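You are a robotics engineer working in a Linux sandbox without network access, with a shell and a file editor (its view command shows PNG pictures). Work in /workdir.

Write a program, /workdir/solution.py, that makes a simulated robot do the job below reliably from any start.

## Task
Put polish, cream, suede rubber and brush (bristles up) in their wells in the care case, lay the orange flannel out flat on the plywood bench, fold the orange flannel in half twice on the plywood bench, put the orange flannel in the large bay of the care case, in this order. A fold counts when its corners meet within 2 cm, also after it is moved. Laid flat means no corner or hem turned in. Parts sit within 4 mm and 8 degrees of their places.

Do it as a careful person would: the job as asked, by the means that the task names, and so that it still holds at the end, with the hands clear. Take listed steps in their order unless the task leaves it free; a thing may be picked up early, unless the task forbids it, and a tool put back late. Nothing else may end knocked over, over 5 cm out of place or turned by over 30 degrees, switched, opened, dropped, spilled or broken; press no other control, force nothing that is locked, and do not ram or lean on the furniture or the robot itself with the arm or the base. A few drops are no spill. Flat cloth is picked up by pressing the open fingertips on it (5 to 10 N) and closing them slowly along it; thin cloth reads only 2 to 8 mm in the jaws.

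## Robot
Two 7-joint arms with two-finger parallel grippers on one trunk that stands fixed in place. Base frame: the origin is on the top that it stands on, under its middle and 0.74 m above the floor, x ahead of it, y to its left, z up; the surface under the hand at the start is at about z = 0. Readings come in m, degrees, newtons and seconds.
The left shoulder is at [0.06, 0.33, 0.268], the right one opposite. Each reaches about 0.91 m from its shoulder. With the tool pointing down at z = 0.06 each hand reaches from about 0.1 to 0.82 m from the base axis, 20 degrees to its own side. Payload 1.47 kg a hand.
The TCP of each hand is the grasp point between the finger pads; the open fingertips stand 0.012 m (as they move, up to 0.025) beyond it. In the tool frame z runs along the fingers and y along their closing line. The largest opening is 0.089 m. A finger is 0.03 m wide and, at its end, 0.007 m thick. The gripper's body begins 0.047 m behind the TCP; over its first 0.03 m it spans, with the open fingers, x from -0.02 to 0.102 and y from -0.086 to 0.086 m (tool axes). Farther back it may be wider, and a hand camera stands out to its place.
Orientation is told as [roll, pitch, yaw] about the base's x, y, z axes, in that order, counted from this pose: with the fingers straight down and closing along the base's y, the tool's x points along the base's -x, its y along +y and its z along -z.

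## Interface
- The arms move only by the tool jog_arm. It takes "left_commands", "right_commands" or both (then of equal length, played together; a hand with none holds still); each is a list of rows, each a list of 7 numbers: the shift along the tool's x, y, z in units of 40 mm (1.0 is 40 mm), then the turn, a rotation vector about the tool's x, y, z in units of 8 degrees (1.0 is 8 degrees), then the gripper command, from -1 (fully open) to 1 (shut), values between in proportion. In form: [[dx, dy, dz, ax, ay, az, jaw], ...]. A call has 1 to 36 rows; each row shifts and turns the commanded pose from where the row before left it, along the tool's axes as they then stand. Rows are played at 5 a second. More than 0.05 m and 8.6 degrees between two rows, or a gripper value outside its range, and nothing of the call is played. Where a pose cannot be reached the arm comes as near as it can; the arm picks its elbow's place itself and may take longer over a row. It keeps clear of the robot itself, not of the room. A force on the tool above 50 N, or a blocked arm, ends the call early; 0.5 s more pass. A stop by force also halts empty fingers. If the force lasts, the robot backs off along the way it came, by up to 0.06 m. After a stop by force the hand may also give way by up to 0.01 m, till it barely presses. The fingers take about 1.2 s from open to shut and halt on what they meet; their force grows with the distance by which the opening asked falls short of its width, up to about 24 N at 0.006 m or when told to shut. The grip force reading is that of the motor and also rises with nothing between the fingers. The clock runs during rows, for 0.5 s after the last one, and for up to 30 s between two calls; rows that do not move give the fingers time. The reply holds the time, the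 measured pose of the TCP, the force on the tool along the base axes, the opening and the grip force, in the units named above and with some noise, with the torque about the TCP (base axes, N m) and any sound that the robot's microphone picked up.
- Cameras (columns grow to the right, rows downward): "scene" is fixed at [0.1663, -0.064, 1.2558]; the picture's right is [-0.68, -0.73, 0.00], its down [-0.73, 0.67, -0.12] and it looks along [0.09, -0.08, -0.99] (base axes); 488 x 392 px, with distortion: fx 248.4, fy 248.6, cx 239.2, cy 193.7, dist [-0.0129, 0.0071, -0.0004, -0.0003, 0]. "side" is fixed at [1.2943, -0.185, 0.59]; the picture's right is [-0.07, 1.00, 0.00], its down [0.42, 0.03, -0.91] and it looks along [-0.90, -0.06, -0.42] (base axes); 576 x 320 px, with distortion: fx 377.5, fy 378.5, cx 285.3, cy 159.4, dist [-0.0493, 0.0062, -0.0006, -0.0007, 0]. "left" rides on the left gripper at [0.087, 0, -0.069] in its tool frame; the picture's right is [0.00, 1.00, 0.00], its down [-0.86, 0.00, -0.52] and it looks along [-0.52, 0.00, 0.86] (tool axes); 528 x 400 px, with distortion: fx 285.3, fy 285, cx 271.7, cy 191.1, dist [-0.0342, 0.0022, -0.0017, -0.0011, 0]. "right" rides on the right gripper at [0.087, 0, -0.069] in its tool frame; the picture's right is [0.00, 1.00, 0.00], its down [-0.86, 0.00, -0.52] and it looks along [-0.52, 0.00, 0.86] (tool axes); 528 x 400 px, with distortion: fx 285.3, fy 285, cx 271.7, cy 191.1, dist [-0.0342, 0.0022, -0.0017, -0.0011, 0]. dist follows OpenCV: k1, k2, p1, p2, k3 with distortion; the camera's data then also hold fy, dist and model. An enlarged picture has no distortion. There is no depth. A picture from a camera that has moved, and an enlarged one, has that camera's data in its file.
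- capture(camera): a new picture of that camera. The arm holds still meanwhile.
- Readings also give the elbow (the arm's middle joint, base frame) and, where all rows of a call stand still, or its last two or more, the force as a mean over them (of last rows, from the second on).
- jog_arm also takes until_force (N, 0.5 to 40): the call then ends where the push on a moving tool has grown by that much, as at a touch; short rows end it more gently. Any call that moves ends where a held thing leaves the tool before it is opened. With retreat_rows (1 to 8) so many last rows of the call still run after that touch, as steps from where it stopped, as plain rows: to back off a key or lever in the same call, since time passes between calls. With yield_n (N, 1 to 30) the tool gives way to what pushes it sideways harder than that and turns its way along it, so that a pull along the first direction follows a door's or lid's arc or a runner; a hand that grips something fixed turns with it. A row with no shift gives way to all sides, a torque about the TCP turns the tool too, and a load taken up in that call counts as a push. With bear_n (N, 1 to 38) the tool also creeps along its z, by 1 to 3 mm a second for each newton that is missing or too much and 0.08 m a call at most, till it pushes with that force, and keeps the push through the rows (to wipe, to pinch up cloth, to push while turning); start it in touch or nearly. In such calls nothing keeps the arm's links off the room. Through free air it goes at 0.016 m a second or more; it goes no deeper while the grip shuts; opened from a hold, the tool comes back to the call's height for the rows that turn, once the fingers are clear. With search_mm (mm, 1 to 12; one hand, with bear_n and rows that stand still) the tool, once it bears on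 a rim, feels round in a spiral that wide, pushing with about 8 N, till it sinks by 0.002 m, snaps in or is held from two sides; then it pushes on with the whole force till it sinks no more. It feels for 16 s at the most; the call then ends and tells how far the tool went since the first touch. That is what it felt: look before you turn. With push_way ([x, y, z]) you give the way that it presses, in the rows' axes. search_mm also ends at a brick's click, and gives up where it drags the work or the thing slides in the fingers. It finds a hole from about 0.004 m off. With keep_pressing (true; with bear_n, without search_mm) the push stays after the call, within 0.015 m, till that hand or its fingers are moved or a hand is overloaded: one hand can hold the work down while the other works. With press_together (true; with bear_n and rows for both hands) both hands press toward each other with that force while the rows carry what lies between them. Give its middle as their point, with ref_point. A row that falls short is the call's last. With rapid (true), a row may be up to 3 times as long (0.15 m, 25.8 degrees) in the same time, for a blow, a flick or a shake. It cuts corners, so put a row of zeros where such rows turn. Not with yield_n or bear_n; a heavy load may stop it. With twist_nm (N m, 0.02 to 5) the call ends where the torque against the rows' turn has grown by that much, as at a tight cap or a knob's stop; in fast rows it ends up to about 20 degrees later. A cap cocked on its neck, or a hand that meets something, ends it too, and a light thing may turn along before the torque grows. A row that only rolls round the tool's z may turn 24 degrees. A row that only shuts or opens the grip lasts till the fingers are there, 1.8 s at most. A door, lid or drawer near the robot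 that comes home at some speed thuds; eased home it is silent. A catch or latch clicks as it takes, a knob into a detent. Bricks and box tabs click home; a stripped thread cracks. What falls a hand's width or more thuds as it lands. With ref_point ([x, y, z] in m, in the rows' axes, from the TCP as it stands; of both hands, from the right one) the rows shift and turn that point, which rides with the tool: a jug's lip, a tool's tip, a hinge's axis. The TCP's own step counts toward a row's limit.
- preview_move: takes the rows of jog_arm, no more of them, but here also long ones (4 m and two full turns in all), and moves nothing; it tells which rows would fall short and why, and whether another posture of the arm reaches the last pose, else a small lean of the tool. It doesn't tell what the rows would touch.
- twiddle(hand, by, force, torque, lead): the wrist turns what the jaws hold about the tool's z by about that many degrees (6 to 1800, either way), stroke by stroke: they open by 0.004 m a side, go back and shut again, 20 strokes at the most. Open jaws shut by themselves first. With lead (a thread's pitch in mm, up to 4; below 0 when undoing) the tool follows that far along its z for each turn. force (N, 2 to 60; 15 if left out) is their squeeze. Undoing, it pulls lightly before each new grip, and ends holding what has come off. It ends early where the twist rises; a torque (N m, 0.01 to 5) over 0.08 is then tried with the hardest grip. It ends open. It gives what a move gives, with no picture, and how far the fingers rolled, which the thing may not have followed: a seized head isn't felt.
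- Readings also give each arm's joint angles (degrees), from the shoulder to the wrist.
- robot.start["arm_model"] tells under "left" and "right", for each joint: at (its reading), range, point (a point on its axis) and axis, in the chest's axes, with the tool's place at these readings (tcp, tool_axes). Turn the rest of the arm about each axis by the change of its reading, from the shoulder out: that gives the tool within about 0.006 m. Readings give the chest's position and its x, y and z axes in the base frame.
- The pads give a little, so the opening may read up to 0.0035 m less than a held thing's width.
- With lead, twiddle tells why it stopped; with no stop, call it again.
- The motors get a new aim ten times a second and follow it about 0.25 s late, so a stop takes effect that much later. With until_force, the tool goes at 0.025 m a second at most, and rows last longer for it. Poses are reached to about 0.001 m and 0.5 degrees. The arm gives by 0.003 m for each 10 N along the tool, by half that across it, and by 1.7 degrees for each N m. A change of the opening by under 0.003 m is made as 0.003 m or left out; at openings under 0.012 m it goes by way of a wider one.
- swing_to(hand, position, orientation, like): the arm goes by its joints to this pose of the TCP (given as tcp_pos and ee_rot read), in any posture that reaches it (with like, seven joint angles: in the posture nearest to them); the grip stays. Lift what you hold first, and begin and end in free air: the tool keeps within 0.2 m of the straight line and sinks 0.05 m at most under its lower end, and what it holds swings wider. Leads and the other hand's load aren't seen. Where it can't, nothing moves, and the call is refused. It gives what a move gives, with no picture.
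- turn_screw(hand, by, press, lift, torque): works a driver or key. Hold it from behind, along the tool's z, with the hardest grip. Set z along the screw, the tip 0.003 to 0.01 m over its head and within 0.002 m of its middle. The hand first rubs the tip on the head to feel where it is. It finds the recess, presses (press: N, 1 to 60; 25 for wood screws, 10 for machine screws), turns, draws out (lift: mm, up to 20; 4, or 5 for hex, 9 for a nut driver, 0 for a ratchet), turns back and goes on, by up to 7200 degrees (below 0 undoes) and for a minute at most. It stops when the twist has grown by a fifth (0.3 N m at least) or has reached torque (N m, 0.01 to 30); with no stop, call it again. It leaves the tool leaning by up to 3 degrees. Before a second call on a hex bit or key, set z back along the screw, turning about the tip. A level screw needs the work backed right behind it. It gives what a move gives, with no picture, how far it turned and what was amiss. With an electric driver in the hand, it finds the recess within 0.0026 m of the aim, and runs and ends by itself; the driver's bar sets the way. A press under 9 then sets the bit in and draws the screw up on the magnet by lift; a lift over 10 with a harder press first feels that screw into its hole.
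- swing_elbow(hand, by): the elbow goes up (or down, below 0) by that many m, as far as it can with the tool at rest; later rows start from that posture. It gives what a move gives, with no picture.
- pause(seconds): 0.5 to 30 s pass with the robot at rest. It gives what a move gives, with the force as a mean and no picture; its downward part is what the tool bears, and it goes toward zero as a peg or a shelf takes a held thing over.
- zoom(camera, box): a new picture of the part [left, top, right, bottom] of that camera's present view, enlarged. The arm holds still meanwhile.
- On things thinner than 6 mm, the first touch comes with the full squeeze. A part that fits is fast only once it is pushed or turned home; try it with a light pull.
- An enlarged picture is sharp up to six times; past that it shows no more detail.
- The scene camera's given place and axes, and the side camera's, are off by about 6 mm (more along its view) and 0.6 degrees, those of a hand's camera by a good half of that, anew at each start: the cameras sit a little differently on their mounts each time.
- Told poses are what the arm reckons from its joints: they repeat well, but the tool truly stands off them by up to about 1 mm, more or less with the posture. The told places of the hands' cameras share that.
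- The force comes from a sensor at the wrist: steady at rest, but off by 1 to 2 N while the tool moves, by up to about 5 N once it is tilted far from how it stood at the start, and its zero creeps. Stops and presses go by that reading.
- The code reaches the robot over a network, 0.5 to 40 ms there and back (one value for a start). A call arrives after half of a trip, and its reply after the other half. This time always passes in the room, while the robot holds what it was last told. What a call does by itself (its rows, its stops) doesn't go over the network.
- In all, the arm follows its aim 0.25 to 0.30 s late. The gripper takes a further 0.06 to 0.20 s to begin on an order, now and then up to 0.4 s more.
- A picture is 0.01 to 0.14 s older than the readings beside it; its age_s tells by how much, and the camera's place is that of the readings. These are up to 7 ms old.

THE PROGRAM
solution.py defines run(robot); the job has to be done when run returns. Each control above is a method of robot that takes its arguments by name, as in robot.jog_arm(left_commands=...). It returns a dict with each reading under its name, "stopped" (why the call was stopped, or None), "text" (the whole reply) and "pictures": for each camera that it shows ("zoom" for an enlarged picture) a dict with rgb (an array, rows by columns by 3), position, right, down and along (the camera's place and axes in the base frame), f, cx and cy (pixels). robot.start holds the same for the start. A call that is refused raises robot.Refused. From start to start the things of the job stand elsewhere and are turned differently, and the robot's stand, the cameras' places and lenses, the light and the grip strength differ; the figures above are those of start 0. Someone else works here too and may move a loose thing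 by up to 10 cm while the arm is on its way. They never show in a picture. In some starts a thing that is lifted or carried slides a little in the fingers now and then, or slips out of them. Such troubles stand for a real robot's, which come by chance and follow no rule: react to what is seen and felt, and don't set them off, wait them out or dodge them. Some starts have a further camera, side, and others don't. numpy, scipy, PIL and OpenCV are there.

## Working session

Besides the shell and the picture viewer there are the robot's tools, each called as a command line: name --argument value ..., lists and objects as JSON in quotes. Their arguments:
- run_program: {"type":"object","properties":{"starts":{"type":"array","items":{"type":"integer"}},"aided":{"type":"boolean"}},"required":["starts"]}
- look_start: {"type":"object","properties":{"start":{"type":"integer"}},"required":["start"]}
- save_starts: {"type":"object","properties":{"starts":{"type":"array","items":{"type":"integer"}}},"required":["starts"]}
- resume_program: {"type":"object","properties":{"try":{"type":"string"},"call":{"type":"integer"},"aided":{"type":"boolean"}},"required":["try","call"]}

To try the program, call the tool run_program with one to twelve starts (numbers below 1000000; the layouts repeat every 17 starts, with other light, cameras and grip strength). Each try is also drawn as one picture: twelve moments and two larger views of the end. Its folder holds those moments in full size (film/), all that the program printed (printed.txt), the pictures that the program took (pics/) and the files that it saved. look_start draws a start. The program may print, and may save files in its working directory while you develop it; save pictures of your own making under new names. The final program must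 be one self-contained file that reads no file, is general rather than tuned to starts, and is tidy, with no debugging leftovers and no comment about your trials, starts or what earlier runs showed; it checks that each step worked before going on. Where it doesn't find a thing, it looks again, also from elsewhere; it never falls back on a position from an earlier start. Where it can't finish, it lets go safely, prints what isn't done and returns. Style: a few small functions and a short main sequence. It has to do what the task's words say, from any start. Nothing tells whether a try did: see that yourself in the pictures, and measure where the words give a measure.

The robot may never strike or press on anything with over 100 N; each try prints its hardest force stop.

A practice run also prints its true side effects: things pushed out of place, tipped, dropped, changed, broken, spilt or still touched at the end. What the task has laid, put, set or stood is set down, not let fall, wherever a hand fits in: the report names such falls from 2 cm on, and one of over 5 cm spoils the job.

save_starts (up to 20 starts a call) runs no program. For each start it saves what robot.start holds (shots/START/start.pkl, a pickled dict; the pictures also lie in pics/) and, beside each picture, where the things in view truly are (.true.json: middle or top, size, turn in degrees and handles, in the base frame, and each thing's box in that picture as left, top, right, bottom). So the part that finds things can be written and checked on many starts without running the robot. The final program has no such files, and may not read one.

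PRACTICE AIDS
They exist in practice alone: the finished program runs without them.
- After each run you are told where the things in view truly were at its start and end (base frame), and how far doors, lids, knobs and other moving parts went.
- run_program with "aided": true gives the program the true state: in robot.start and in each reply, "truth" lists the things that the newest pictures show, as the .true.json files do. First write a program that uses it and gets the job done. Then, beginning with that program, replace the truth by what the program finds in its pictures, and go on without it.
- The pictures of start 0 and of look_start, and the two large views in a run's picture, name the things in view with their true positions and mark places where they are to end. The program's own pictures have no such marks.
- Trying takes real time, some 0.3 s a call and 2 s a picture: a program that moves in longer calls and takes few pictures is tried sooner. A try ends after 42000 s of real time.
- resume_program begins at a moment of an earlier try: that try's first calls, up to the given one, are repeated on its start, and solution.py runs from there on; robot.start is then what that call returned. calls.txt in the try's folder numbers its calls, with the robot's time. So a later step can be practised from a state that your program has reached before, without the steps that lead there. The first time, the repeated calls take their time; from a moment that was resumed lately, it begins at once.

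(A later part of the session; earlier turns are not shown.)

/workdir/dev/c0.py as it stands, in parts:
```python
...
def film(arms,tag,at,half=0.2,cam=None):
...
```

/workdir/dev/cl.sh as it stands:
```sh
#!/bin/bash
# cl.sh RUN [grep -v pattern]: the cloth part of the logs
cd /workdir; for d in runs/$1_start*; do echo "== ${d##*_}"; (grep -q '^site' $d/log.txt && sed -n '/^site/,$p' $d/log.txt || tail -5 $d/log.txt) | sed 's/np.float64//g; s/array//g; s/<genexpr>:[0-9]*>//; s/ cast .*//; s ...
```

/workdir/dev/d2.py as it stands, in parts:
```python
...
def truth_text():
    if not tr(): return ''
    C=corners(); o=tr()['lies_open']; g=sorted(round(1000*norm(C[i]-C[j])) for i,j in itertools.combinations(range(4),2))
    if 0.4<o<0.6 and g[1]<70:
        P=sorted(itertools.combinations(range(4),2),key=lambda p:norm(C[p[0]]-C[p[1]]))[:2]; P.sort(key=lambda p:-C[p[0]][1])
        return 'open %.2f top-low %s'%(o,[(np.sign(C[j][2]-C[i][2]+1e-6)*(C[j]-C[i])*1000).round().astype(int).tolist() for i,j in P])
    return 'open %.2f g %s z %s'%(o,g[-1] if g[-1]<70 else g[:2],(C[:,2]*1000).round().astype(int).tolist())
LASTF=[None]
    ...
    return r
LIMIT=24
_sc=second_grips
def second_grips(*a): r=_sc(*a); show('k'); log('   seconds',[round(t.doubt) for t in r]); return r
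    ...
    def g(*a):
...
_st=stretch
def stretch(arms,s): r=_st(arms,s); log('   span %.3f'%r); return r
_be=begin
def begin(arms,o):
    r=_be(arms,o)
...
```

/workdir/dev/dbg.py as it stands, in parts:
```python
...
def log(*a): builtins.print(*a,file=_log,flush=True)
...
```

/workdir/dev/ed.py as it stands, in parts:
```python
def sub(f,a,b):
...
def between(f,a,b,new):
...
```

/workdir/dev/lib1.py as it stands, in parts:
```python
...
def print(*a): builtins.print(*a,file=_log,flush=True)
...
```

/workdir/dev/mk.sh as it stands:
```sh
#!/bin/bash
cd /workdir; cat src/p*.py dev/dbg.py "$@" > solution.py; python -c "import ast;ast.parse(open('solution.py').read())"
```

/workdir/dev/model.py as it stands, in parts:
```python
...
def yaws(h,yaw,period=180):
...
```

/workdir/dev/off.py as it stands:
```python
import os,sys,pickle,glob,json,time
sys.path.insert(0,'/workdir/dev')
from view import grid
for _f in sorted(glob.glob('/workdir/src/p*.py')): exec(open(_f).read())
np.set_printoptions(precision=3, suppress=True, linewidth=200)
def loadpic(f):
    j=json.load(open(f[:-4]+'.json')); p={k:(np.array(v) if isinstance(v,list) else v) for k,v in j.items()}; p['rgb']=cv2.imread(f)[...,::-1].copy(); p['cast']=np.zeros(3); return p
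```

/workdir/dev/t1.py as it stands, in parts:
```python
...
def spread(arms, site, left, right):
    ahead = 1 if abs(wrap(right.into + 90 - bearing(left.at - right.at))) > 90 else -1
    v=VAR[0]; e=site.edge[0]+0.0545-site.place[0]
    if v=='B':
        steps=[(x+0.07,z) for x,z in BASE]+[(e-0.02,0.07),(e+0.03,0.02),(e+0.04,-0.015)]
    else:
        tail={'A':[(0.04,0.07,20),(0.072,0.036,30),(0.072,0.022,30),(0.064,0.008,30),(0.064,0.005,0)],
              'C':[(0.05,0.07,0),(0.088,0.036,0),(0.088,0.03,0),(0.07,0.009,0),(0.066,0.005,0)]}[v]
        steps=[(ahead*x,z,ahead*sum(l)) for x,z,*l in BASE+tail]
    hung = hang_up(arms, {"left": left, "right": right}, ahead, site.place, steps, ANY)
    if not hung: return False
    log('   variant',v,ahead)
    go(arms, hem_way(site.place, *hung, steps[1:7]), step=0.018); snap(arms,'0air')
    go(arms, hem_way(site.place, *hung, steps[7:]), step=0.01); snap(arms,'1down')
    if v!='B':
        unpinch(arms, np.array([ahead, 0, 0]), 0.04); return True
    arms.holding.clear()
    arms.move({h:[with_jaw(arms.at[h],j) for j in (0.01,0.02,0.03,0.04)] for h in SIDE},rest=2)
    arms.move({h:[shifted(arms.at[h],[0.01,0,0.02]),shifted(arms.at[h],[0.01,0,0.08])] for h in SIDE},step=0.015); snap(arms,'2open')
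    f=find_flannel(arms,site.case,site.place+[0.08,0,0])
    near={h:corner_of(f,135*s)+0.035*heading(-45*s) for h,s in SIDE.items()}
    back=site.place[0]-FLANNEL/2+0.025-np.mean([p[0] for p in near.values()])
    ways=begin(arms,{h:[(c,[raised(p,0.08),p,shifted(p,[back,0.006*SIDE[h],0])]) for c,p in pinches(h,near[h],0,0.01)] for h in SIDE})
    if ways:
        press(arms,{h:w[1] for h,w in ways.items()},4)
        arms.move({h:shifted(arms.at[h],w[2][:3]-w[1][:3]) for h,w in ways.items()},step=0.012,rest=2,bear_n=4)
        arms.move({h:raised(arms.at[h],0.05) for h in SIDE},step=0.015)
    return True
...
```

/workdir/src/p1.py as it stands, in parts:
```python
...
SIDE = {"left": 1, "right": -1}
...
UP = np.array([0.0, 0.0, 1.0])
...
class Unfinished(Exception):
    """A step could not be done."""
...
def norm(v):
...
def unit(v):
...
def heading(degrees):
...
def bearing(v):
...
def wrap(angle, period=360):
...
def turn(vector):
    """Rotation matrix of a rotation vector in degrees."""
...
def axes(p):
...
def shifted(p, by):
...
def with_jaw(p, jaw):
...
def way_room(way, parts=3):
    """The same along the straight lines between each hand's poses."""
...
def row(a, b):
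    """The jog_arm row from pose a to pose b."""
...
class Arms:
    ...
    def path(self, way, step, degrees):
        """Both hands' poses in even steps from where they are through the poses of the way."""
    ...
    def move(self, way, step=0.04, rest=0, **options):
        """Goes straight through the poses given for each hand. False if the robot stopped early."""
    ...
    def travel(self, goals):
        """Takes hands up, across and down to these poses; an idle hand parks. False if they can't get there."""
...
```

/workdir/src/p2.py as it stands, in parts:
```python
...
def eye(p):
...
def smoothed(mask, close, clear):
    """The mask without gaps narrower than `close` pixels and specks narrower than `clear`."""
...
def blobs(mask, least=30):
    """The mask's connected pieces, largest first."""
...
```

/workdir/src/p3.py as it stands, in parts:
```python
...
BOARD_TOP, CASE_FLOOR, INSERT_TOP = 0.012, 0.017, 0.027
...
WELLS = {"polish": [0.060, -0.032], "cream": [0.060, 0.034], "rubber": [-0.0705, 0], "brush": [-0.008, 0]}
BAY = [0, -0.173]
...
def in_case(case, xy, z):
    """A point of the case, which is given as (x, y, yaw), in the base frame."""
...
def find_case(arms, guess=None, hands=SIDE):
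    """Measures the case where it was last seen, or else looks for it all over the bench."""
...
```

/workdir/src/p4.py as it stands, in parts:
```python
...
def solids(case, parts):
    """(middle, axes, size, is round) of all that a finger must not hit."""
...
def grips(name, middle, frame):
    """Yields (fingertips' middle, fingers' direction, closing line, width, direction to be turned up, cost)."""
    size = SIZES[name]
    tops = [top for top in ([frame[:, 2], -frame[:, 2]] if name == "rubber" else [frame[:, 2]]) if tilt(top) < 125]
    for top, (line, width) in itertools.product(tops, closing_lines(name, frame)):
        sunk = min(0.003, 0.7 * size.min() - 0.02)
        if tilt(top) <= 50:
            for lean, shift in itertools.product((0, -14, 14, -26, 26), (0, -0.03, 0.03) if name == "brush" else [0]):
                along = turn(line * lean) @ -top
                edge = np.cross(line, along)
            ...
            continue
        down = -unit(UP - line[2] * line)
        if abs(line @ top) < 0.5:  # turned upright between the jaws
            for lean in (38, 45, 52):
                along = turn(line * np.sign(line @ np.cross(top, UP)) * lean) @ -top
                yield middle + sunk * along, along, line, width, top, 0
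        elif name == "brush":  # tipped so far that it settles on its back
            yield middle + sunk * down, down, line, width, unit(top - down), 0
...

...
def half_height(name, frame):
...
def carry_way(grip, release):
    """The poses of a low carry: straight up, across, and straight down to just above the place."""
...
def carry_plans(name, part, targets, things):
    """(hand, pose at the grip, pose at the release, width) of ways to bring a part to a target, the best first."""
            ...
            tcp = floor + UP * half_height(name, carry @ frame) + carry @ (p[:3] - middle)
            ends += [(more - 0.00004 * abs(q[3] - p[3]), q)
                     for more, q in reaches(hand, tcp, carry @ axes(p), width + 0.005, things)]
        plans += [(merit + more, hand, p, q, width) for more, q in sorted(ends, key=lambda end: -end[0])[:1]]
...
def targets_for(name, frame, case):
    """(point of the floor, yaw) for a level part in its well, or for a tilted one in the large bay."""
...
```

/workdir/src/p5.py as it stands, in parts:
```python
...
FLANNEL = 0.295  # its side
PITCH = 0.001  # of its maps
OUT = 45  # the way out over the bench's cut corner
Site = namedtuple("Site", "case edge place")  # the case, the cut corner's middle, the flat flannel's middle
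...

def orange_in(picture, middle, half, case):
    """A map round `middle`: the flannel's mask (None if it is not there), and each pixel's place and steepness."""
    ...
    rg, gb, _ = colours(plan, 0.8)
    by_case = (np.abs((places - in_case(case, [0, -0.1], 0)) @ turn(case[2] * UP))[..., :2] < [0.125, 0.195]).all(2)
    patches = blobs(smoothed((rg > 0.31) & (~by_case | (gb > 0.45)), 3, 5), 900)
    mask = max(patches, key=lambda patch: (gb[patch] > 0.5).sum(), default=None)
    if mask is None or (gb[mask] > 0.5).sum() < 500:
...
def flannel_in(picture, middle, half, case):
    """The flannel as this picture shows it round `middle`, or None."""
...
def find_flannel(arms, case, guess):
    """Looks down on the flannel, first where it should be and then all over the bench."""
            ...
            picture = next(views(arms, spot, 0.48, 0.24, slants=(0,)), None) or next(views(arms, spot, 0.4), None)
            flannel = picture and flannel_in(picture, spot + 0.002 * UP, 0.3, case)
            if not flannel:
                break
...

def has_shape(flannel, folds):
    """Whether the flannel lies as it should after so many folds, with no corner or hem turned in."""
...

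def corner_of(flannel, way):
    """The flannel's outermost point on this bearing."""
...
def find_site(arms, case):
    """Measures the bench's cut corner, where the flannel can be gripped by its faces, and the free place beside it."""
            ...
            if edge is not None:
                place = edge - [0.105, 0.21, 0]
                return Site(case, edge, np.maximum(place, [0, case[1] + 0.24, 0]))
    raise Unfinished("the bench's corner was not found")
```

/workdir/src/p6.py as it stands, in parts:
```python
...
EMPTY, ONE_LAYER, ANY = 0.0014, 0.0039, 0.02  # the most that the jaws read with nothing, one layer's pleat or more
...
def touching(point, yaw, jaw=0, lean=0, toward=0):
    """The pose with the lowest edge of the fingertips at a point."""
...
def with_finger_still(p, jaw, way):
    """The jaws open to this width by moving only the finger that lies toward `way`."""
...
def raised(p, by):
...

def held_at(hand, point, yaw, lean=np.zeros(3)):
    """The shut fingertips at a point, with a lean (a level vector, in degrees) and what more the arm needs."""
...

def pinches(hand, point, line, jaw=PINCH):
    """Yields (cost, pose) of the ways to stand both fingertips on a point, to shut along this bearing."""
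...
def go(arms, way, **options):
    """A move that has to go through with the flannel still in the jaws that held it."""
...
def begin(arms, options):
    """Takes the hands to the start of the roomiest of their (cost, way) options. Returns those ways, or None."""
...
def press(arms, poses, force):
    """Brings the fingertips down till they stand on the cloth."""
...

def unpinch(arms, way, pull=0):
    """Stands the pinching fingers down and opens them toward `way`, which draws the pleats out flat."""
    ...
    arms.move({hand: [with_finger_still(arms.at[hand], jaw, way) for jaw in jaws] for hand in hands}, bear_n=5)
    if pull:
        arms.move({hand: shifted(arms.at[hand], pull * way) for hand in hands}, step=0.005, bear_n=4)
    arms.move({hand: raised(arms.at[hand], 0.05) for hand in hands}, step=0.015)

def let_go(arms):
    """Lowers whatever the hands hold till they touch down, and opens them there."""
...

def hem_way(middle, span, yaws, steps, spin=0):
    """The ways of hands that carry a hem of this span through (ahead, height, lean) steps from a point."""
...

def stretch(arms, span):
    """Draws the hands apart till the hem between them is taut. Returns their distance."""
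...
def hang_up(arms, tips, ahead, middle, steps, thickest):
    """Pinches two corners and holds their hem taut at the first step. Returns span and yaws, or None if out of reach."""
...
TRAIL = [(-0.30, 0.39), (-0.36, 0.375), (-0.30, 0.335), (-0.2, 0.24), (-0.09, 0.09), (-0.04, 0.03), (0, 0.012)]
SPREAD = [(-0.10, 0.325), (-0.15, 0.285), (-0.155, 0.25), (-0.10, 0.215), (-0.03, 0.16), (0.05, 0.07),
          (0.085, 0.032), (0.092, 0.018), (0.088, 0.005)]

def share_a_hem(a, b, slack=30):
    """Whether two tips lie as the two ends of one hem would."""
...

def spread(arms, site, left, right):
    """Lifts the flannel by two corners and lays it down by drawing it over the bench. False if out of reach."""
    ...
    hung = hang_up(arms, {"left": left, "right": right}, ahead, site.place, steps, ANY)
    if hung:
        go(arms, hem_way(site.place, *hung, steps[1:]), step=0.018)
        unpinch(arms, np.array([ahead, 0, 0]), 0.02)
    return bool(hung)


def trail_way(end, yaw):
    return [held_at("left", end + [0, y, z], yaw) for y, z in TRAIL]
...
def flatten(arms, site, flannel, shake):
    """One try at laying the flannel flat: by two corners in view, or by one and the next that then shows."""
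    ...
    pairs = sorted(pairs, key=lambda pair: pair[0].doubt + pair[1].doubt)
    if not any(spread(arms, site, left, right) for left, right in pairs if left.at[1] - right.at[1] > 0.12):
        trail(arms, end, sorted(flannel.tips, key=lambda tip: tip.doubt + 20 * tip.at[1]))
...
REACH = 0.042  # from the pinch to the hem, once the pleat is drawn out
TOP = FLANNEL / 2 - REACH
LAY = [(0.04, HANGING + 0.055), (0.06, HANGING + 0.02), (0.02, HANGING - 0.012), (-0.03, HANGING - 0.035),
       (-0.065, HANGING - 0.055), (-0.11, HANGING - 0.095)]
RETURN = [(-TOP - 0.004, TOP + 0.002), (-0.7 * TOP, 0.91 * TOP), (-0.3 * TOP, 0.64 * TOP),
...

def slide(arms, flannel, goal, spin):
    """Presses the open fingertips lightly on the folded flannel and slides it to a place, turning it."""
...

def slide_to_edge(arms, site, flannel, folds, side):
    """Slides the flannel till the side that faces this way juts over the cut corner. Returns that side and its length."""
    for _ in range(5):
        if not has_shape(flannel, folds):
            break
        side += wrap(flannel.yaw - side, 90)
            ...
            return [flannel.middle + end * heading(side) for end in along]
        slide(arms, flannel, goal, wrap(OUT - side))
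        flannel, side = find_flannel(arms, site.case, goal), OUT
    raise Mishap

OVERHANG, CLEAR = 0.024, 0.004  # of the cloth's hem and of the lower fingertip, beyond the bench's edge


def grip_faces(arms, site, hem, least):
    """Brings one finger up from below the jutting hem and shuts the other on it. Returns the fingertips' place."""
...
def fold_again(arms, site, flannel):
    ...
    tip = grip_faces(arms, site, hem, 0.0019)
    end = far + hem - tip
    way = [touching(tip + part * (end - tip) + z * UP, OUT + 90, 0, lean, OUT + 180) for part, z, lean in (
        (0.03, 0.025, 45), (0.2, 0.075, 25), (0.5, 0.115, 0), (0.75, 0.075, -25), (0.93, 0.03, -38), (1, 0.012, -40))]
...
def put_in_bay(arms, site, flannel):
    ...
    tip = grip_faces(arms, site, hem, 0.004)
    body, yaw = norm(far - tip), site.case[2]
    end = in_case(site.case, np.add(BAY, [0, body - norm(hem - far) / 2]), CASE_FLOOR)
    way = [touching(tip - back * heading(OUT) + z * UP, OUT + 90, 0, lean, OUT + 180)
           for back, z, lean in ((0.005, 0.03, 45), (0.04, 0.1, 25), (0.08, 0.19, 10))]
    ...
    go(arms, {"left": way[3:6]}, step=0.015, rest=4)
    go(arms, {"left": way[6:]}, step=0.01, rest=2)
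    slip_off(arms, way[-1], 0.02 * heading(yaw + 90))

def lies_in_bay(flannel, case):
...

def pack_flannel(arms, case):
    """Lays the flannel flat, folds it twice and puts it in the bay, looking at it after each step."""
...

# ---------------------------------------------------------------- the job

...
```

View /tmp/m.png

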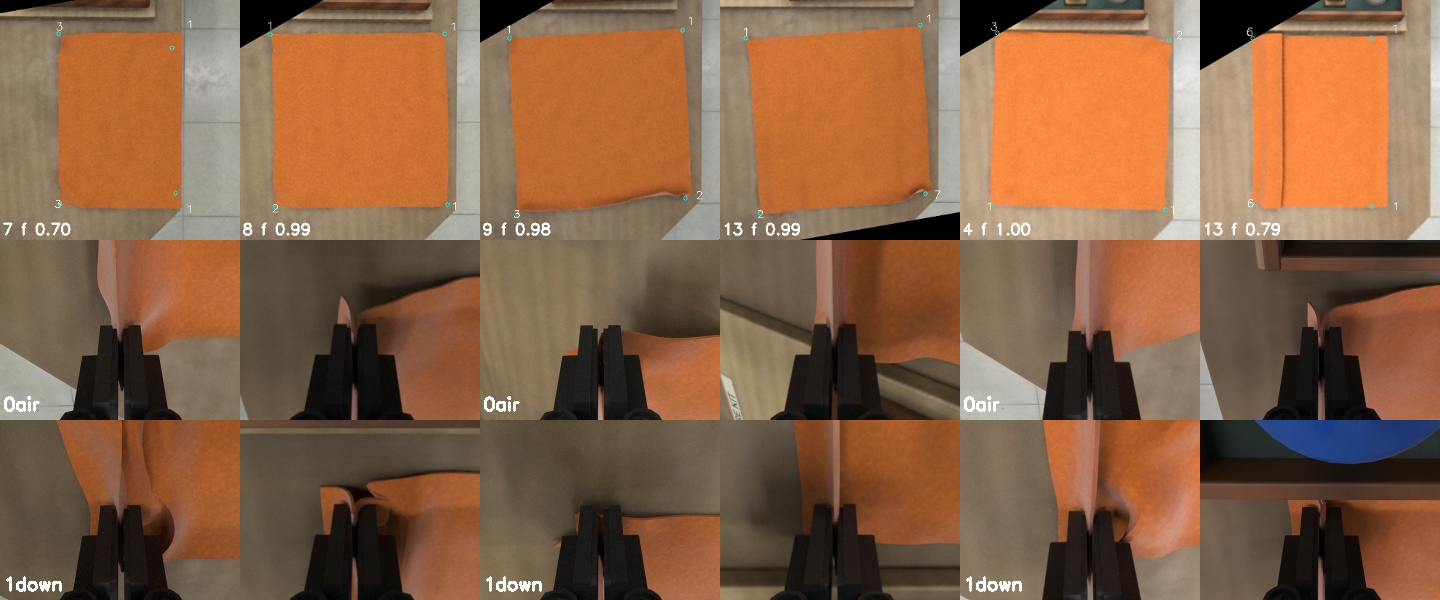

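```bash
cd /workdir; sed 's/np.float64//g' runs/044_start8/log.txt | grep -v -E 'still_there|no travel|no outline' | cut -c1-150 | sed -n '16,44p'; python - <<'E'
import cv2
im=cv2.imread('/workdir/runs/044_start8/film.png'); print(im.shape)
E
ls runs/044_start8/pics | tail -8; grep -n -c . runs/044_start8/calls.txt
```

```text
measure_part t=157 ('cream', None)
measure_part t=168 ('cream', ([0.222, -0.042, 0.034], 95, [1.7, 0.9, 2.0, 90]))
approach t=176 left [0.22, -0.04, 0.06, 9.98, 0.0, -0.0] [21.  0. -0.] of 8
pick t=182 (True, 0.0395)
  release at [ 0.3832 -0.2238  0.0598] [-0.4  0.8  3.2] 0.0395
measure_part t=200 ('cream', ([0.379, -0.223, 0.036], 84, [-1.8, -0.4, -1.3, 90]))
approach t=211 left [0.38, -0.22, 0.06, 21.32, 0.0, -0.0] [11.  0. -0.] of 11
pick t=216 (True, 0.0395)
  release at [ 0.3828 -0.2229  0.0578] [-0.2 -0.2  0.5] 0.0395
measure_part t=234 ('cream', ([0.383, -0.221, 0.037], 87, [-0.7, -0.8, 0.1, 90]))
approach t=245 left [0.38, -0.22, 0.06, 9.44, 0.0, -0.0] [16.  0. -0.] of 11
pick t=250 (True, 0.0393)
  release at [ 0.3822 -0.2233  0.0586] [-0.3  0.4  2.2] 0.0393
measure_part t=268 ('cream', ([0.381, -0.224, 0.036], 86, [-1.0, 0.0, -1.1, 90]))
approach t=277 left [0.38, -0.22, 0.06, 14.84, 0.0, -0.0] [25.  0. -0.] of 11
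pick t=282 (True, 0.0393)
  STOP t 283.7 stopped in row 5 (left hand): the held thing left the tool; the commanded pose is now the measured o jog_arm {} [[58.5, 40.1, 2.0, 79.5
  release at [ 0.3812 -0.2255  0.0798] [-0.3  0.   0.2] 0.0
measure_part t=302 ('cream', ([0.384, -0.246, 0.037], 86, [-1.4, -1.0, -0.4, 90]))
approach t=309 left [0.38, -0.25, 0.06, 12.87, 0.0, -0.0] [17.  0. -0.] of 7
pick t=315 (True, 0.0395)
  release at [ 0.3824 -0.2221  0.0579] [0.2 0.3 1.8] 0.0395
measure_part t=332 ('cream', ([0.384, -0.221, 0.037], 86, [-0.3, -0.2, 0.5, 90]))
approach t=342 left [0.38, -0.22, 0.06, 14.93, 0.0, -0.0] [12.  0. -0.] of 11
pick t=347 (True, 0.0393)
  release at [ 0.3823 -0.224   0.0586] [-0.1 -0.3  1.2] 0.0393
measure_part t=365 ('cream', ([0.381, -0.224, 0.036], 85, [-1.7, 0.3, -1.3, 90]))
approach t=374 left [0.38, -0.22, 0.06, 12.97, 0.0, -0.0] [23.  0. -0.] of 11
pick t=380 (True, 0.0393)
(1000, 1280, 3)
480_left.json
480_left.png
492_zoom.json
492_zoom.png
495_zoom.json
495_zoom.png
497_zoom.json
497_zoom.png
411
```

```bash
cd /workdir; cat > /tmp/t.py <<'E'
exec(open('/workdir/dev/off.py').read())
for case in (np.array([0.392,-0.06,0]),np.array([0.442,-0.11,0])):
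  parts={'polish':(in_case(case,WELLS['polish'],0.03),np.eye(3))}
  for name,rots in (('cream',[[0,90,0]]),('brush',[[90,0,0]]),('rubber',[[90,0,0],[0,90,0]])):
   for rot in rots:
    for where in (in_case(case,np.add(BAY,[-0.01,0.01]),0.017),np.array([0.222,-0.042,0.012])):
      out=[]
      for yaw in range(12,360,45):
        frame=turn(yaw*UP)@turn(rot); part=(where+UP*half_height(name,frame),frame)
        pl=carry_plans(name,part,targets_for(name,frame,case)[1],solids(case,parts))
        ok=[(h,g,r) for h,g,r,w in pl if way_room({h:[g,*carry_way(g,r),r]})>0]
        up=[(h,g,r) for h,g,r in ok if abs((axes(r)@axes(g).T@frame)[2,2])>0.8]
        out.append('%d/%d%s'%(len(up),len(ok),up[0][0][0]+'%.0f,%.0f'%(norm(up[0][1][4:6]),norm(up[0][2][4:6])) if up else ''))
      print(name,where[:2],*out)
E
time python /tmp/t.py
```

```text
cream [ 0.382 -0.223] 2/10r38,52 5/15l52,38 3/13r52,38 6/16r52,38 1/9l38,52 3/13r52,38 4/14r52,38 4/14r52,38
cream [ 0.222 -0.042] 5/13l52,38 7/15r38,52 5/13r38,52 0/8 0/8 1/9l38,52 5/13l38,52 6/14r52,38
brush [ 0.382 -0.223] 0/11 0/14 0/14 0/14 0/11 0/14 0/14 0/14
brush [ 0.222 -0.042] 0/12 0/11 0/11 0/12 0/12 0/11 0/11 0/12
rubber [ 0.382 -0.223] 9/18r52,38 11/17r52,38 3/20r38,52 9/19l52,38 9/18r52,38 11/17r52,38 3/20r38,52 9/19l52,38
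rubber [ 0.222 -0.042] 10/20l38,52 7/20r52,38 6/19l52,38 5/18r45,45 10/20l38,52 7/20r52,38 6/19l52,38 5/18r45,45
rubber [ 0.382 -0.223] 4/20r45,45 8/18l52,38 11/17r52,38 11/15r52,38 4/20r45,45 8/18l52,38 11/17r52,38 11/15r52,38
rubber [ 0.222 -0.042] 6/19l52,38 7/18r45,45 11/20r45,45 7/20r52,38 6/19l52,38 7/18r45,45 11/20r45,45 7/20r52,38
cream [ 0.432 -0.273] 2/6r38,52 5/13l52,38 3/11r52,38 7/15r52,38 3/7l38,52 4/12r52,38 4/12r52,38 4/12r52,38
cream [ 0.222 -0.042] 7/13l52,38 7/13r38,52 5/12r38,52 0/6 0/6 1/7l38,52 5/12l38,52 8/14l38,52
brush [ 0.432 -0.273] 0/5 0/10 0/10 0/10 0/5 0/10 0/10 0/10
brush [ 0.222 -0.042] 0/10 0/9 0/10 0/10 0/10 0/9 0/10 0/10
rubber [ 0.432 -0.273] 9/17r52,38 11/17r52,38 5/20l38,52 11/19l52,38 9/17r52,38 11/17r52,38 5/20l38,52 11/19l52,38
rubber [ 0.222 -0.042] 10/20l38,52 9/20r52,38 8/19l52,38 6/19l52,38 10/20l38,52 9/20r52,38 8/19l52,38 6/19l52,38
rubber [ 0.432 -0.273] 6/20l45,45 13/19l52,38 11/16r52,38 13/17r52,38 6/20l45,45 13/19r52,38 11/16r52,38 13/17r52,38
rubber [ 0.222 -0.042] 8/19l52,38 8/19r45,45 11/20r45,45 9/20r52,38 8/19l52,38 8/19r45,45 11/20r45,45 9/20r52,38
real	1m31.062s
user	1m31.072s
sys	0m0.067s
```

```bash
cd /workdir; python - <<'E'
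import sys; sys.path.insert(0,'dev')
from ed import *
# parts
sub('src/p4.py','''        if abs(line @ top) < 0.5:  # turned upright between the jaws
            for lean in (38, 45, 52):
                along = turn(line * np.sign(line @ np.cross(top, UP)) * lean) @ -top
                yield middle + sunk * along, along, line, width, top, 0
''','''        if abs(line @ top) < 0.5:  # turned upright between the jaws, or nearly
            for lean, short in ((38, 0), (45, 0), (52, 0), (45, 0.35), (55, 0.35), (62, 0.35)):
                along = turn(line * np.sign(line @ np.cross(top, UP)) * lean) @ -top
                yield middle + sunk * along, along, line, width, unit(top + short * UP), 0.01 * short
''')
sub('src/p4.py','''            ends += [(more - 0.00004 * abs(q[3] - p[3]), q)
''','''            only_moved = up is UP  # then a quarter turn gives the next grip a new chance
            ends += [(more - 0.00004 * abs(abs(q[3] - p[3]) - 90 * only_moved), q)
''')
# seeing
sub('src/p5.py','''def orange_in(''','''def on_case(points, case):
    """Which of these points lie on the case or close beside it."""
    return (np.abs((points - in_case(case, [0, -0.1], 0)) @ turn(case[2] * UP))[..., :2] < [0.12, 0.188]).all(-1)


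def orange_in(''')
sub('src/p5.py','''    by_case = (np.abs((places - in_case(case, [0, -0.1], 0)) @ turn(case[2] * UP))[..., :2] < [0.125, 0.195]).all(2)
    patches = blobs(smoothed((rg > 0.31) & (~by_case | (gb > 0.45)), 3, 5), 900)
''','''    patches = blobs(smoothed((rg > 0.31) & (~on_case(places, case) | (gb > 0.45)), 3, 5), 900)
''')
sub('src/p5.py','''            flannel = picture and flannel_in(picture, spot + 0.002 * UP, 0.3, case)
''','''            flannel = picture and flannel_in(picture, spot + (0.002 + CASE_FLOOR * on_case(spot, case)) * UP, 0.3, case)
''')
between('src/p5.py','def has_shape','def corner_of','''def has_shape(flannel, folds, slack=0):
    """Whether the flannel lies as it should after so many folds (give or take `slack` mm), with nothing turned in."""
    least, most, dent = SHAPES[folds]
    size, corners = flannel.size * 1000, sum(tip.doubt < 8 for tip in flannel.tips)
    fits = (size + slack > least).all() and (size - slack < most).all() and flannel.dent * 1000 - slack < dent
    return fits and (folds > 0 or corners >= 4)


''')
sub('src/p5.py','''OUT = 45''','''SHAPES = [([289, 288], [312, 308], 17), ([289, 138], [313, 156], 14), ([143, 141], [164, 160], 14)]  # box and dent, mm
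FRONT = 0.16  # from the flat flannel's middle to the bench's front edge
OUT = 45''')
sub('src/p5.py','''                place = edge - [0.105, 0.21, 0]
''','''                place = edge + [0.055 - FRONT, -0.215, 0]
''')
between('src/p6.py','def held_at','def pinches','''def held_at(hand, point, yaw):
    """The shut fingertips at a point, leaning as far as the arm needs to reach it."""
    out, high = (point - [0.06, 0.33 * SIDE[hand], 0]) * [1, 1, 0], min(1, point[2] / 0.25)
    beyond = norm(out) - np.clip(norm(out), 0.25 + 0.14 * high, 0.66 - 0.16 * high)
    return touching(point, yaw, 0, np.clip(190 * beyond, -40, 40), bearing(out))


''')
between('src/p6.py','def hem_way','def stretch','''def drag(arms, moves, lines, jaw, spin=0):
    """Presses fingertips lightly on the flannel and slides it, each hand from one point to another."""
    ways = begin(arms, {hand: [
        (cost + 0.00002 * abs(abs(p[3]) - 180), [raised(p, 0.08), p, p + np.r_[end - start, spin, 0, 0, 0]])
        for line in lines for cost, p in pinches(hand, start, line, jaw) if not (cost and spin)]
        for hand, (start, end) in moves.items()})
    if ways is None:
        raise Mishap
    press(arms, {hand: way[1] for hand, way in ways.items()}, 4)
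    arms.move({hand: np.r_[way[2][:2], arms.at[hand][2], way[2][3:]] for hand, way in ways.items()},
              step=0.01, rest=2, bear_n=4)
    go(arms, {hand: raised(arms.at[hand], 0.04) for hand in ways}, step=0.015)


def hem_way(middle, span, yaws, steps, spin=0):
    """The ways of hands that carry a hem of this span through (ahead, height) steps from a point."""
    return {hand: [held_at(hand, middle + turn(spin * UP) @ [x, SIDE[hand] * span / 2, z], yaw + spin) for x, z in steps]
            for hand, yaw in yaws.items()}


''')
between('src/p6.py','SPREAD = ','def share_a_hem','''SPREAD = [(-0.06, 0.325), (-0.11, 0.285), (-0.115, 0.25), (-0.06, 0.215), (0.01, 0.16), (0.09, 0.075)]
OVER_EDGE = [(FRONT + 0.005, 0.025), (FRONT + 0.022, 0.004)]


''')
between('src/p6.py','def spread','def trail_way','''def lay_out(arms, site, hung, sure):
    """Draws the hanging flannel down over the bench and lets go.

    If it surely hangs by a hem, that hem is let go just beyond the bench's edge, so that the pleats drop out of it,
    and the flannel is then drawn back by its other two corners.
    """
    go(arms, hem_way(site.place, *hung, SPREAD[1:]), step=0.018)
    go(arms, hem_way(site.place, *hung, OVER_EDGE if sure else [(0.115, 0.025), (0.11, 0.008)]), step=0.01)
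    arms.holding.clear()
    ways = {hand: [with_finger_still(with_jaw(arms.at[hand], 0), jaw, heading(0)) for jaw in (0.01, 0.02, 0.03, 0.04, 0.04)]
            for hand in SIDE}
    arms.move({hand: way + [shifted(way[-1], [0.012, 0, z]) for z in (0.02, 0.07)] for hand, way in ways.items()}, step=0.015)
    if sure:
        flannel = find_flannel(arms, site.case, site.place + [0.05, 0, 0])
        left, right = (corner_of(flannel, 135 * side) + 0.035 * heading(-45 * side) for side in (1, -1))
        goal, half = site.place - [FLANNEL / 2 - 0.02, 0, 0], np.array([0, norm(left - right) / 2 + 0.005, 0])
        drag(arms, {"left": (left, goal + half), "right": (right, goal - half)}, [0], 0.01)


def spread(arms, site, left, right, sure=False):
    """Lifts the flannel by two corners and lays it out. False if they are out of reach."""
    ahead = 1 if abs(wrap(right.into + 90 - bearing(left.at - right.at))) > 90 else -1
    hung = hang_up(arms, {"left": left, "right": right}, ahead, site.place, SPREAD + OVER_EDGE, ANY)
    if hung:
        lay_out(arms, site, hung, sure and max(map(arms.width, SIDE)) < ONE_LAYER)
    return bool(hung)


''')
sub('src/p6.py','''spread(arms, site, left, right) for left, right in pairs''','''spread(arms, site, left, right, True) for left, right in pairs''')
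sub('src/p6.py','''    if hung:
        go(arms, hem_way(site.place, *hung, SPREAD[1:]), step=0.018)
        unpinch(arms, heading(0), 0.02)


''','''    if not hung:
        raise Mishap
    lay_out(arms, site, hung, True)


''')
between('src/p6.py','def slide(','def slide_to_edge','')
sub('src/p6.py','''        if not has_shape(flannel, folds):
            break''','''        if not has_shape(flannel, folds, 6):
            break''')
sub('src/p6.py','''        slide(arms, flannel, goal, wrap(OUT - side))
''','''        drag(arms, {"left": (flannel.middle, goal)}, [flannel.yaw, flannel.yaw + 90], 0.07, wrap(OUT - side))
''')
sub('src/p6.py','''OVERHANG, CLEAR = 0.024, 0.004  # of the cloth's hem and of the lower fingertip, beyond the bench's edge


''','')
sub('src/p6.py','''TOP = FLANNEL / 2 - REACH
''','''TOP = FLANNEL / 2 - REACH
OVERHANG, CLEAR = 0.024, 0.004  # of the cloth's hem and of the lower fingertip, beyond the bench's edge
''')
sub('src/p6.py','def unpinch(arms, way, pull=0):','def unpinch(arms, way):')
sub('src/p6.py','''    if pull:
        arms.move({hand: shifted(arms.at[hand], pull * way) for hand in hands}, step=0.005, bear_n=4)
''','')
sub('src/p6.py','''    end = far + hem - tip
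''','''    end = far + hem - tip + 0.004 * heading(OUT)
''')
sub('src/p6.py','''    body, yaw = norm(far - tip), site.case[2]
    end = in_case(site.case, np.add(BAY, [0, body - norm(hem - far) / 2]), CASE_FLOOR)
''','''    case = find_case(arms, site.case, ["right"])
    arms.travel({})
    body, yaw = norm(far - tip), case[2]
    end = in_case(case, np.add(BAY, [0, body - norm(hem - far) / 2]), CASE_FLOOR)
''')
sub('src/p6.py','''    go(arms, {"left": way[6:]}, step=0.01, rest=2)
''','''    go(arms, {"left": way[6:]}, step=0.01, rest=2, until_force=10)
''')
between('src/p6.py','def pack_flannel','# ---------------------------------------------------------------- the job','''def folds_seen(flannel, case, before):
    """How often the flannel on the bench is folded: once more than before, or still as often. None if it is untidy."""
    if on_case(flannel.outline, case).mean() > 0.1:
        return None
    states = [(0, 0)] if before is None else [(min(before + 1, 2), 0), (before, 6 * (before > 0))]
    return next((folds for folds, slack in states if has_shape(flannel, folds, slack)), None)


def pack_flannel(arms, case):
    """Lays the flannel flat, folds it twice and puts it in the bay, looking at it after each step."""
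    site, folds, tries = find_site(arms, case), None, 0
    guess = site.place
    for _ in range(36):
        if folds == 2:
            site = site._replace(case=find_case(arms, site.case))
        flannel = find_flannel(arms, site.case, guess)
        if folds == 2 and lies_in_bay(flannel, site.case) and has_shape(flannel, 2, 6):
            return
        was_folded, folds = bool(folds), folds_seen(flannel, site.case, folds)
        tries = tries + 1 if folds is None else 0
        try:
            if folds is None:
                guess = site.place
                flatten(arms, site, flannel, was_folded or tries % 7 == 0)
            else:
                guess = [site.place, site.edge - 0.19 * heading(OUT), in_case(site.case, BAY, 0)][folds]
                [fold_once, fold_again, put_in_bay][folds](arms, site, flannel)
        except Mishap:
            let_go(arms)
    raise Unfinished("the flannel does not lie folded in the large bay")


''')
sub('dev/d2.py','''    return 'open %.2f g %s z %s'%(o,g[-1] if g[-1]<70 else g[:2],(C[:,2]*1000).round().astype(int).tolist())''','''    if g[-1]<70: return 'open %.2f G %d %s'%(o,g[-1],np.c_[((C-C.mean(0))@turn(LASTF[0][2].yaw%90*UP if LASTF[0][2] else 0*UP))[:,:2]*1000,C[:,2]*1000][np.argsort(C[:,2])].round().astype(int).tolist())
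    return 'open %.2f g %s z %s'%(o,g[:2],(C[:,2]*1000).round().astype(int).tolist())''')
sub('dev/d2.py',"LIMIT=24\n","LIMIT=22\n")
sub('dev/d2.py',"def stretch(arms,s): r=_st(arms,s); log('   span %.3f'%r); return r","def stretch(arms,s): r=_st(arms,s); log('   span %.3f'%r); return r\n_lo=lay_out\ndef lay_out(a,s,h,sure): log('   EDGE' if sure else '   bench'); _lo(a,s,h,sure)")
E
cat > dev/cq.sh <<'E'
#!/bin/bash
# cq.sh RUN [extra grep -v]: compact cloth log
cd /workdir; dev/cl.sh $1 "^   (low|again|seconds|pinched|span)|flatten F|SHORT|POSTURE| k t|^site|no travel|${2:-^zzz}" | sed 's/stopped in row.*left the tool.*/left the tool/; s/:[0-9]*>/>/g; s/ open / /; s/ dent / d/; s/ f t/ t/' | tr '\n' ' ' | sed 's/#/\n#/g; s/==/\n==/g; s/  */ /g'; echo
E
chmod +x dev/cq.sh; dev/mk.sh dev/d2.py; time python /tmp/t.py | head -2
```

```text
cream [ 0.382 -0.223] 7/15r28,43 15/19l52,38 8/17r52,38 18/18r52,38 5/13l35,36 9/19r52,38 10/20r45,26 10/20r28,43
cream [ 0.222 -0.042] 15/19l52,38 14/19r38,52 11/19r38,52 0/8 0/8 5/13l38,52 12/20l38,52 16/20r45,26
real	1m48.715s
user	1m48.553s
sys	0m0.087s
```

run_program --starts '[0,1,4,8,10]' --aided true

```text
start 0: the program ran to its end; ended at 850 s after 554 calls; force stops 0; side effects: none; picture: runs/045_start0/film.png
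truly, at the start (base frame, m): red polish tin middle [0.272, -0.315, 0.025], turned 90.0 degrees; blue cream jar middle [0.285, 0.074, 0.02], turned -176.0 degrees; shoe brush middle [0.247, -0.17, 0.028], turned 169.0 degrees; grey suede rubber middle [0.292, -0.058, 0.024], turned -130.0 degrees; orange flannel middle [0.347, 0.228, 0.019], its own corners [[0.432, 0.246, 0.001], [0.34, 0.307, 0.001], [0.243, 0.209, 0.011], [0.421, 0.149, 0.005]], 28% lying open; plywood bench top [0.202, -0.21, 0.0], turned 90.0 degrees; large bay of the care case top [0.442, -0.233, 0.017], turned 90.0 degrees; wooden care case middle [0.442, -0.16, 0.027], turned 90.0 degrees; care kit board middle [0.387, -0.16, 0.006], turned 90.0 degrees
truly, at the end (base frame, m): red polish tin middle [0.501, -0.093, 0.03], turned 98.0 degrees; blue cream jar middle [0.501, -0.026, 0.038], turned 150.0 degrees; shoe brush middle [0.433, -0.06, 0.033], turned 90.0 degrees; grey suede rubber middle [0.371, -0.061, 0.029], turned -90.0 degrees; orange flannel middle [0.443, -0.222, 0.021], its own corners [[0.365, -0.165, 0.027], [0.381, -0.149, 0.018], [0.366, -0.152, 0.018], [0.374, -0.155, 0.021]], 26% lying open; plywood bench top [0.202, -0.21, 0.0], turned 90.0 degrees; large bay of the care case top [0.442, -0.233, 0.017], turned 90.0 degrees; near waist margin middle [0.22, 0.726, 0.186], turned to 75.9 degrees (shut 0.0, open 80.0); far heel margin middle [0.158, 0.673, 0.186], turned to 74.5 degrees (shut 0.0, open 80.0); near ball margin middle [0.226, 0.779, 0.187], turned to 77.9 degrees (shut 0.0, open 80.0); far ball margin middle [0.15, 0.779, 0.186], turned to 76.6 degrees (shut 0.0, open 80.0)
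truly, parts that move: near waist margin turns from 0 (shut) to 80 (open) degrees: 75.9 at the start, 75.9 to 75.9 on the way, 75.9 at the end; far heel margin turns from 0 (shut) to 80 (open) degrees: 74.5 at the start, 74.5 to 74.5 on the way, 74.5 at the end; near ball margin turns from 0 (shut) to 80 (open) degrees: 77.9 at the start, 77.9 to 77.9 on the way, 77.9 at the end; far waist margin turns from 0 (shut) to 80 (open) degrees: 74.1 at the start, 74.1 to 74.1 on the way, 74.1 at the end; far ball margin turns from 0 (shut) to 80 (open) degrees: 76.6 at the start, 76.6 to 76.6 on the way, 76.6 at the end

start 1: the program ran to its end; ended at 360 s after 308 calls; force stops 0; side effects: none; picture: runs/045_start1/film.png
truly, at the start (base frame, m): red polish tin middle [0.222, -0.365, 0.025], turned 90.0 degrees; blue cream jar middle [0.134, -0.107, 0.021], turned 119.0 degrees; shoe brush middle [0.153, -0.213, 0.026], turned 161.0 degrees; grey suede rubber middle [0.153, 0.005, 0.012], turned 36.0 degrees; orange flannel middle [0.257, 0.154, 0.018], its own corners [[0.348, 0.184, 0.013], [0.241, 0.222, 0.001], [0.165, 0.089, 0.001], [0.339, 0.09, 0.002]], 26% lying open; plywood bench top [0.152, -0.26, 0.0], turned 90.0 degrees; large bay of the care case top [0.392, -0.282, 0.017], turned 90.0 degrees; wooden care case middle [0.392, -0.21, 0.027], turned 90.0 degrees; care kit board middle [0.337, -0.21, 0.006], turned 90.0 degrees
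truly, at the end (base frame, m): red polish tin middle [0.453, -0.142, 0.03], turned 111.0 degrees; blue cream jar middle [0.451, -0.077, 0.038], turned 128.0 degrees; shoe brush middle [0.149, -0.214, 0.025], turned 159.0 degrees; grey suede rubber middle [0.321, -0.11, 0.029], turned 90.0 degrees; orange flannel middle [0.257, 0.154, 0.018], its own corners [[0.348, 0.184, 0.013], [0.241, 0.222, 0.001], [0.165, 0.089, 0.001], [0.339, 0.09, 0.002]], 26% lying open; plywood bench top [0.152, -0.26, 0.0], turned 90.0 degrees; large bay of the care case top [0.392, -0.282, 0.017], turned 90.0 degrees; near heel margin middle [0.166, 0.623, 0.186], turned to 77.1 degrees (shut 0.0, open 80.0); near waist margin middle [0.17, 0.676, 0.186], turned to 75.9 degrees (shut 0.0, open 80.0); far heel margin middle [0.108, 0.623, 0.186], turned to 74.5 degrees (shut 0.0, open 80.0); near ball margin middle [0.176, 0.729, 0.187], turned to 77.9 degrees (shut 0.0, open 80.0); far waist margin middle [0.104, 0.676, 0.186], turned to 74.1 degrees (shut 0.0, open 80.0); far ball margin middle [0.1, 0.729, 0.186], turned to 76.6 degrees (shut 0.0, open 80.0)
truly, parts that move: near heel margin turns from 0 (shut) to 80 (open) degrees: 77.1 at the start, 77.1 to 77.1 on the way, 77.1 at the end; near waist margin turns from 0 (shut) to 80 (open) degrees: 75.9 at the start, 75.9 to 75.9 on the way, 75.9 at the end; far heel margin turns from 0 (shut) to 80 (open) degrees: 74.5 at the start, 74.5 to 74.5 on the way, 74.5 at the end; near ball margin turns from 0 (shut) to 80 (open) degrees: 77.9 at the start, 77.9 to 77.9 on the way, 77.9 at the end; far waist margin turns from 0 (shut) to 80 (open) degrees: 74.1 at the start, 74.1 to 74.1 on the way, 74.1 at the end; far ball margin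 turns from 0 (shut) to 80 (open) degrees: 76.6 at the start, 76.6 to 76.6 on the way, 76.6 at the end
Not finished: no hand has room to move the brush

start 4: the program ran to its end; ended at 775 s after 508 calls; force stops 0; side effects: none; picture: runs/045_start4/film.png
truly, at the start (base frame, m): red polish tin middle [0.222, -0.315, 0.025], turned 90.0 degrees; blue cream jar middle [0.148, 0.053, 0.021], turned -117.0 degrees; shoe brush middle [0.222, -0.195, 0.028], turned 90.0 degrees; grey suede rubber middle [0.155, -0.044, 0.021], turned 163.0 degrees; orange flannel middle [0.32, 0.152, 0.016], its own corners [[0.392, 0.196, 0.001], [0.285, 0.228, 0.002], [0.223, 0.127, 0.023], [0.443, 0.113, 0.003]], 33% lying open; plywood bench top [0.152, -0.21, 0.0], turned 90.0 degrees; large bay of the care case top [0.392, -0.232, 0.017], turned 90.0 degrees; wooden care case middle [0.392, -0.16, 0.027], turned 90.0 degrees; care kit board middle [0.337, -0.16, 0.006], turned 90.0 degrees
truly, at the end (base frame, m): red polish tin middle [0.453, -0.092, 0.03], turned 111.0 degrees; blue cream jar middle [0.452, -0.025, 0.038], turned -110.0 degrees; shoe brush middle [0.385, -0.061, 0.033], turned 90.0 degrees; grey suede rubber middle [0.322, -0.061, 0.029], turned 90.0 degrees; orange flannel middle [0.392, -0.228, 0.021], its own corners [[0.32, -0.15, 0.021], [0.32, -0.16, 0.02], [0.323, -0.164, 0.018], [0.329, -0.155, 0.027]], 27% lying open; plywood bench top [0.152, -0.21, 0.0], turned 90.0 degrees; large bay of the care case top [0.392, -0.233, 0.017], turned 90.0 degrees; near heel margin middle [0.166, 0.673, 0.186], turned to 77.1 degrees (shut 0.0, open 80.0); near waist margin middle [0.17, 0.726, 0.186], turned to 75.9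 degrees (shut 0.0, open 80.0); far heel margin middle [0.108, 0.673, 0.186], turned to 74.5 degrees (shut 0.0, open 80.0); near ball margin middle [0.176, 0.779, 0.187], turned to 77.9 degrees (shut 0.0, open 80.0); far waist margin middle [0.104, 0.726, 0.186], turned to 74.1 degrees (shut 0.0, open 80.0); far ball margin middle [0.1, 0.779, 0.186], turned to 76.6 degrees (shut 0.0, open 80.0)
truly, parts that move: near heel margin turns from 0 (shut) to 80 (open) degrees: 77.1 at the start, 77.1 to 77.1 on the way, 77.1 at the end; near waist margin turns from 0 (shut) to 80 (open) degrees: 75.9 at the start, 75.9 to 75.9 on the way, 75.9 at the end; far heel margin turns from 0 (shut) to 80 (open) degrees: 74.5 at the start, 74.5 to 74.5 on the way, 74.5 at the end; near ball margin turns from 0 (shut) to 80 (open) degrees: 77.9 at the start, 77.9 to 77.9 on the way, 77.9 at the end; far waist margin turns from 0 (shut) to 80 (open) degrees: 74.1 at the start, 74.1 to 74.1 on the way, 74.1 at the end; far ball margin turns from 0 (shut) to 80 (open) degrees: 76.6 at the start, 76.6 to 76.6 on the way, 76.6 at the end

start 8: the program ran to its end; ended at 1345 s after 777 calls; force stops 0; side effects: none; picture: runs/045_start8/film.png
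truly, at the start (base frame, m): red polish tin middle [0.222, -0.315, 0.025], turned 90.0 degrees; blue cream jar middle [0.194, -0.041, 0.033], turned 144.0 degrees; shoe brush middle [0.222, -0.195, 0.028], turned 90.0 degrees; grey suede rubber middle [0.158, -0.124, 0.021], turned -170.0 degrees; orange flannel middle [0.305, 0.166, 0.017], its own corners [[0.391, 0.169, 0.007], [0.304, 0.236, 0.002], [0.202, 0.164, 0.006], [0.347, 0.075, 0.005]], 29% lying open; plywood bench top [0.152, -0.21, 0.0], turned 90.0 degrees; large bay of the care case top [0.392, -0.232, 0.017], turned 90.0 degrees; wooden care case middle [0.392, -0.16, 0.027], turned 90.0 degrees; care kit board middle [0.337, -0.16, 0.006], turned 90.0 degrees
truly, at the end (base frame, m): red polish tin middle [0.451, -0.093, 0.03], turned 104.0 degrees; blue cream jar middle [0.451, -0.028, 0.038], turned 145.0 degrees; shoe brush middle [0.383, -0.061, 0.033], turned 89.0 degrees; grey suede rubber middle [0.32, -0.06, 0.029], turned -91.0 degrees; orange flannel middle [0.458, 0.154, 0.011], its own corners [[0.436, 0.115, 0.001], [0.486, 0.305, 0.001], [0.353, 0.198, 0.005], [0.443, 0.06, 0.001]], 44% lying open; plywood bench top [0.152, -0.21, 0.0], turned 90.0 degrees; large bay of the care case top [0.388, -0.234, 0.017], turned 89.0 degrees; near heel margin middle [0.166, 0.673, 0.186], turned to 77.1 degrees (shut 0.0, open 80.0); near waist margin middle [0.17, 0.726, 0.186], turned to 75.9 degrees (shut 0.0, open 80.0); far heel margin middle [0.108, 0.673, 0.186], turned to 74.5 degrees (shut 0.0, open 80.0)
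truly, parts that move: near heel margin turns from 0 (shut) to 80 (open) degrees: 77.1 at the start, 77.1 to 77.1 on the way, 77.1 at the end; near waist margin turns from 0 (shut) to 80 (open) degrees: 75.9 at the start, 75.9 to 75.9 on the way, 75.9 at the end; far heel margin turns from 0 (shut) to 80 (open) degrees: 74.5 at the start, 74.5 to 74.5 on the way, 74.5 at the end
Not finished: practice limit

start 10: the program ran to its end; ended at 1206 s after 729 calls; force stops 0; side effects: none; picture: runs/045_start10/film.png
truly, at the start (base frame, m): red polish tin middle [0.222, -0.315, 0.025], turned 90.0 degrees; blue cream jar middle [0.209, 0.079, 0.02], turned -178.0 degrees; shoe brush middle [0.222, -0.195, 0.028], turned 90.0 degrees; grey suede rubber middle [0.153, -0.123, 0.02], turned -165.0 degrees; orange flannel middle [0.304, 0.206, 0.018], its own corners [[0.373, 0.253, 0.001], [0.268, 0.269, 0.002], [0.21, 0.138, 0.001], [0.411, 0.174, 0.004]], 32% lying open; large bay of the care case top [0.392, -0.233, 0.017], turned 90.0 degrees; wooden care case middle [0.392, -0.16, 0.027], turned 90.0 degrees; care kit board middle [0.337, -0.16, 0.006], turned 90.0 degrees
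truly, at the end (base frame, m): red polish tin middle [0.453, -0.091, 0.03], turned 111.0 degrees; blue cream jar middle [0.454, -0.027, 0.038], turned -152.0 degrees; shoe brush middle [0.385, -0.061, 0.033], turned 90.0 degrees; grey suede rubber middle [0.323, -0.06, 0.029], turned -90.0 degrees; orange flannel middle [0.502, 0.191, -0.001], its own corners [[0.397, 0.033, 0.001], [0.393, 0.312, 0.001], [0.513, 0.35, 0.001], [0.511, 0.053, 0.003]], 67% lying open; plywood bench top [0.152, -0.21, 0.0], turned 90.0 degrees; large bay of the care case top [0.392, -0.233, 0.017], turned 90.0 degrees; near waist margin middle [0.17, 0.726, 0.186], turned to 75.9 degrees (shut 0.0, open 80.0)
truly, parts that move: near waist margin turns from 0 (shut) to 80 (open) degrees: 75.9 at the start, 75.9 to 75.9 on the way, 75.9 at the end
Not finished: practice limit
```

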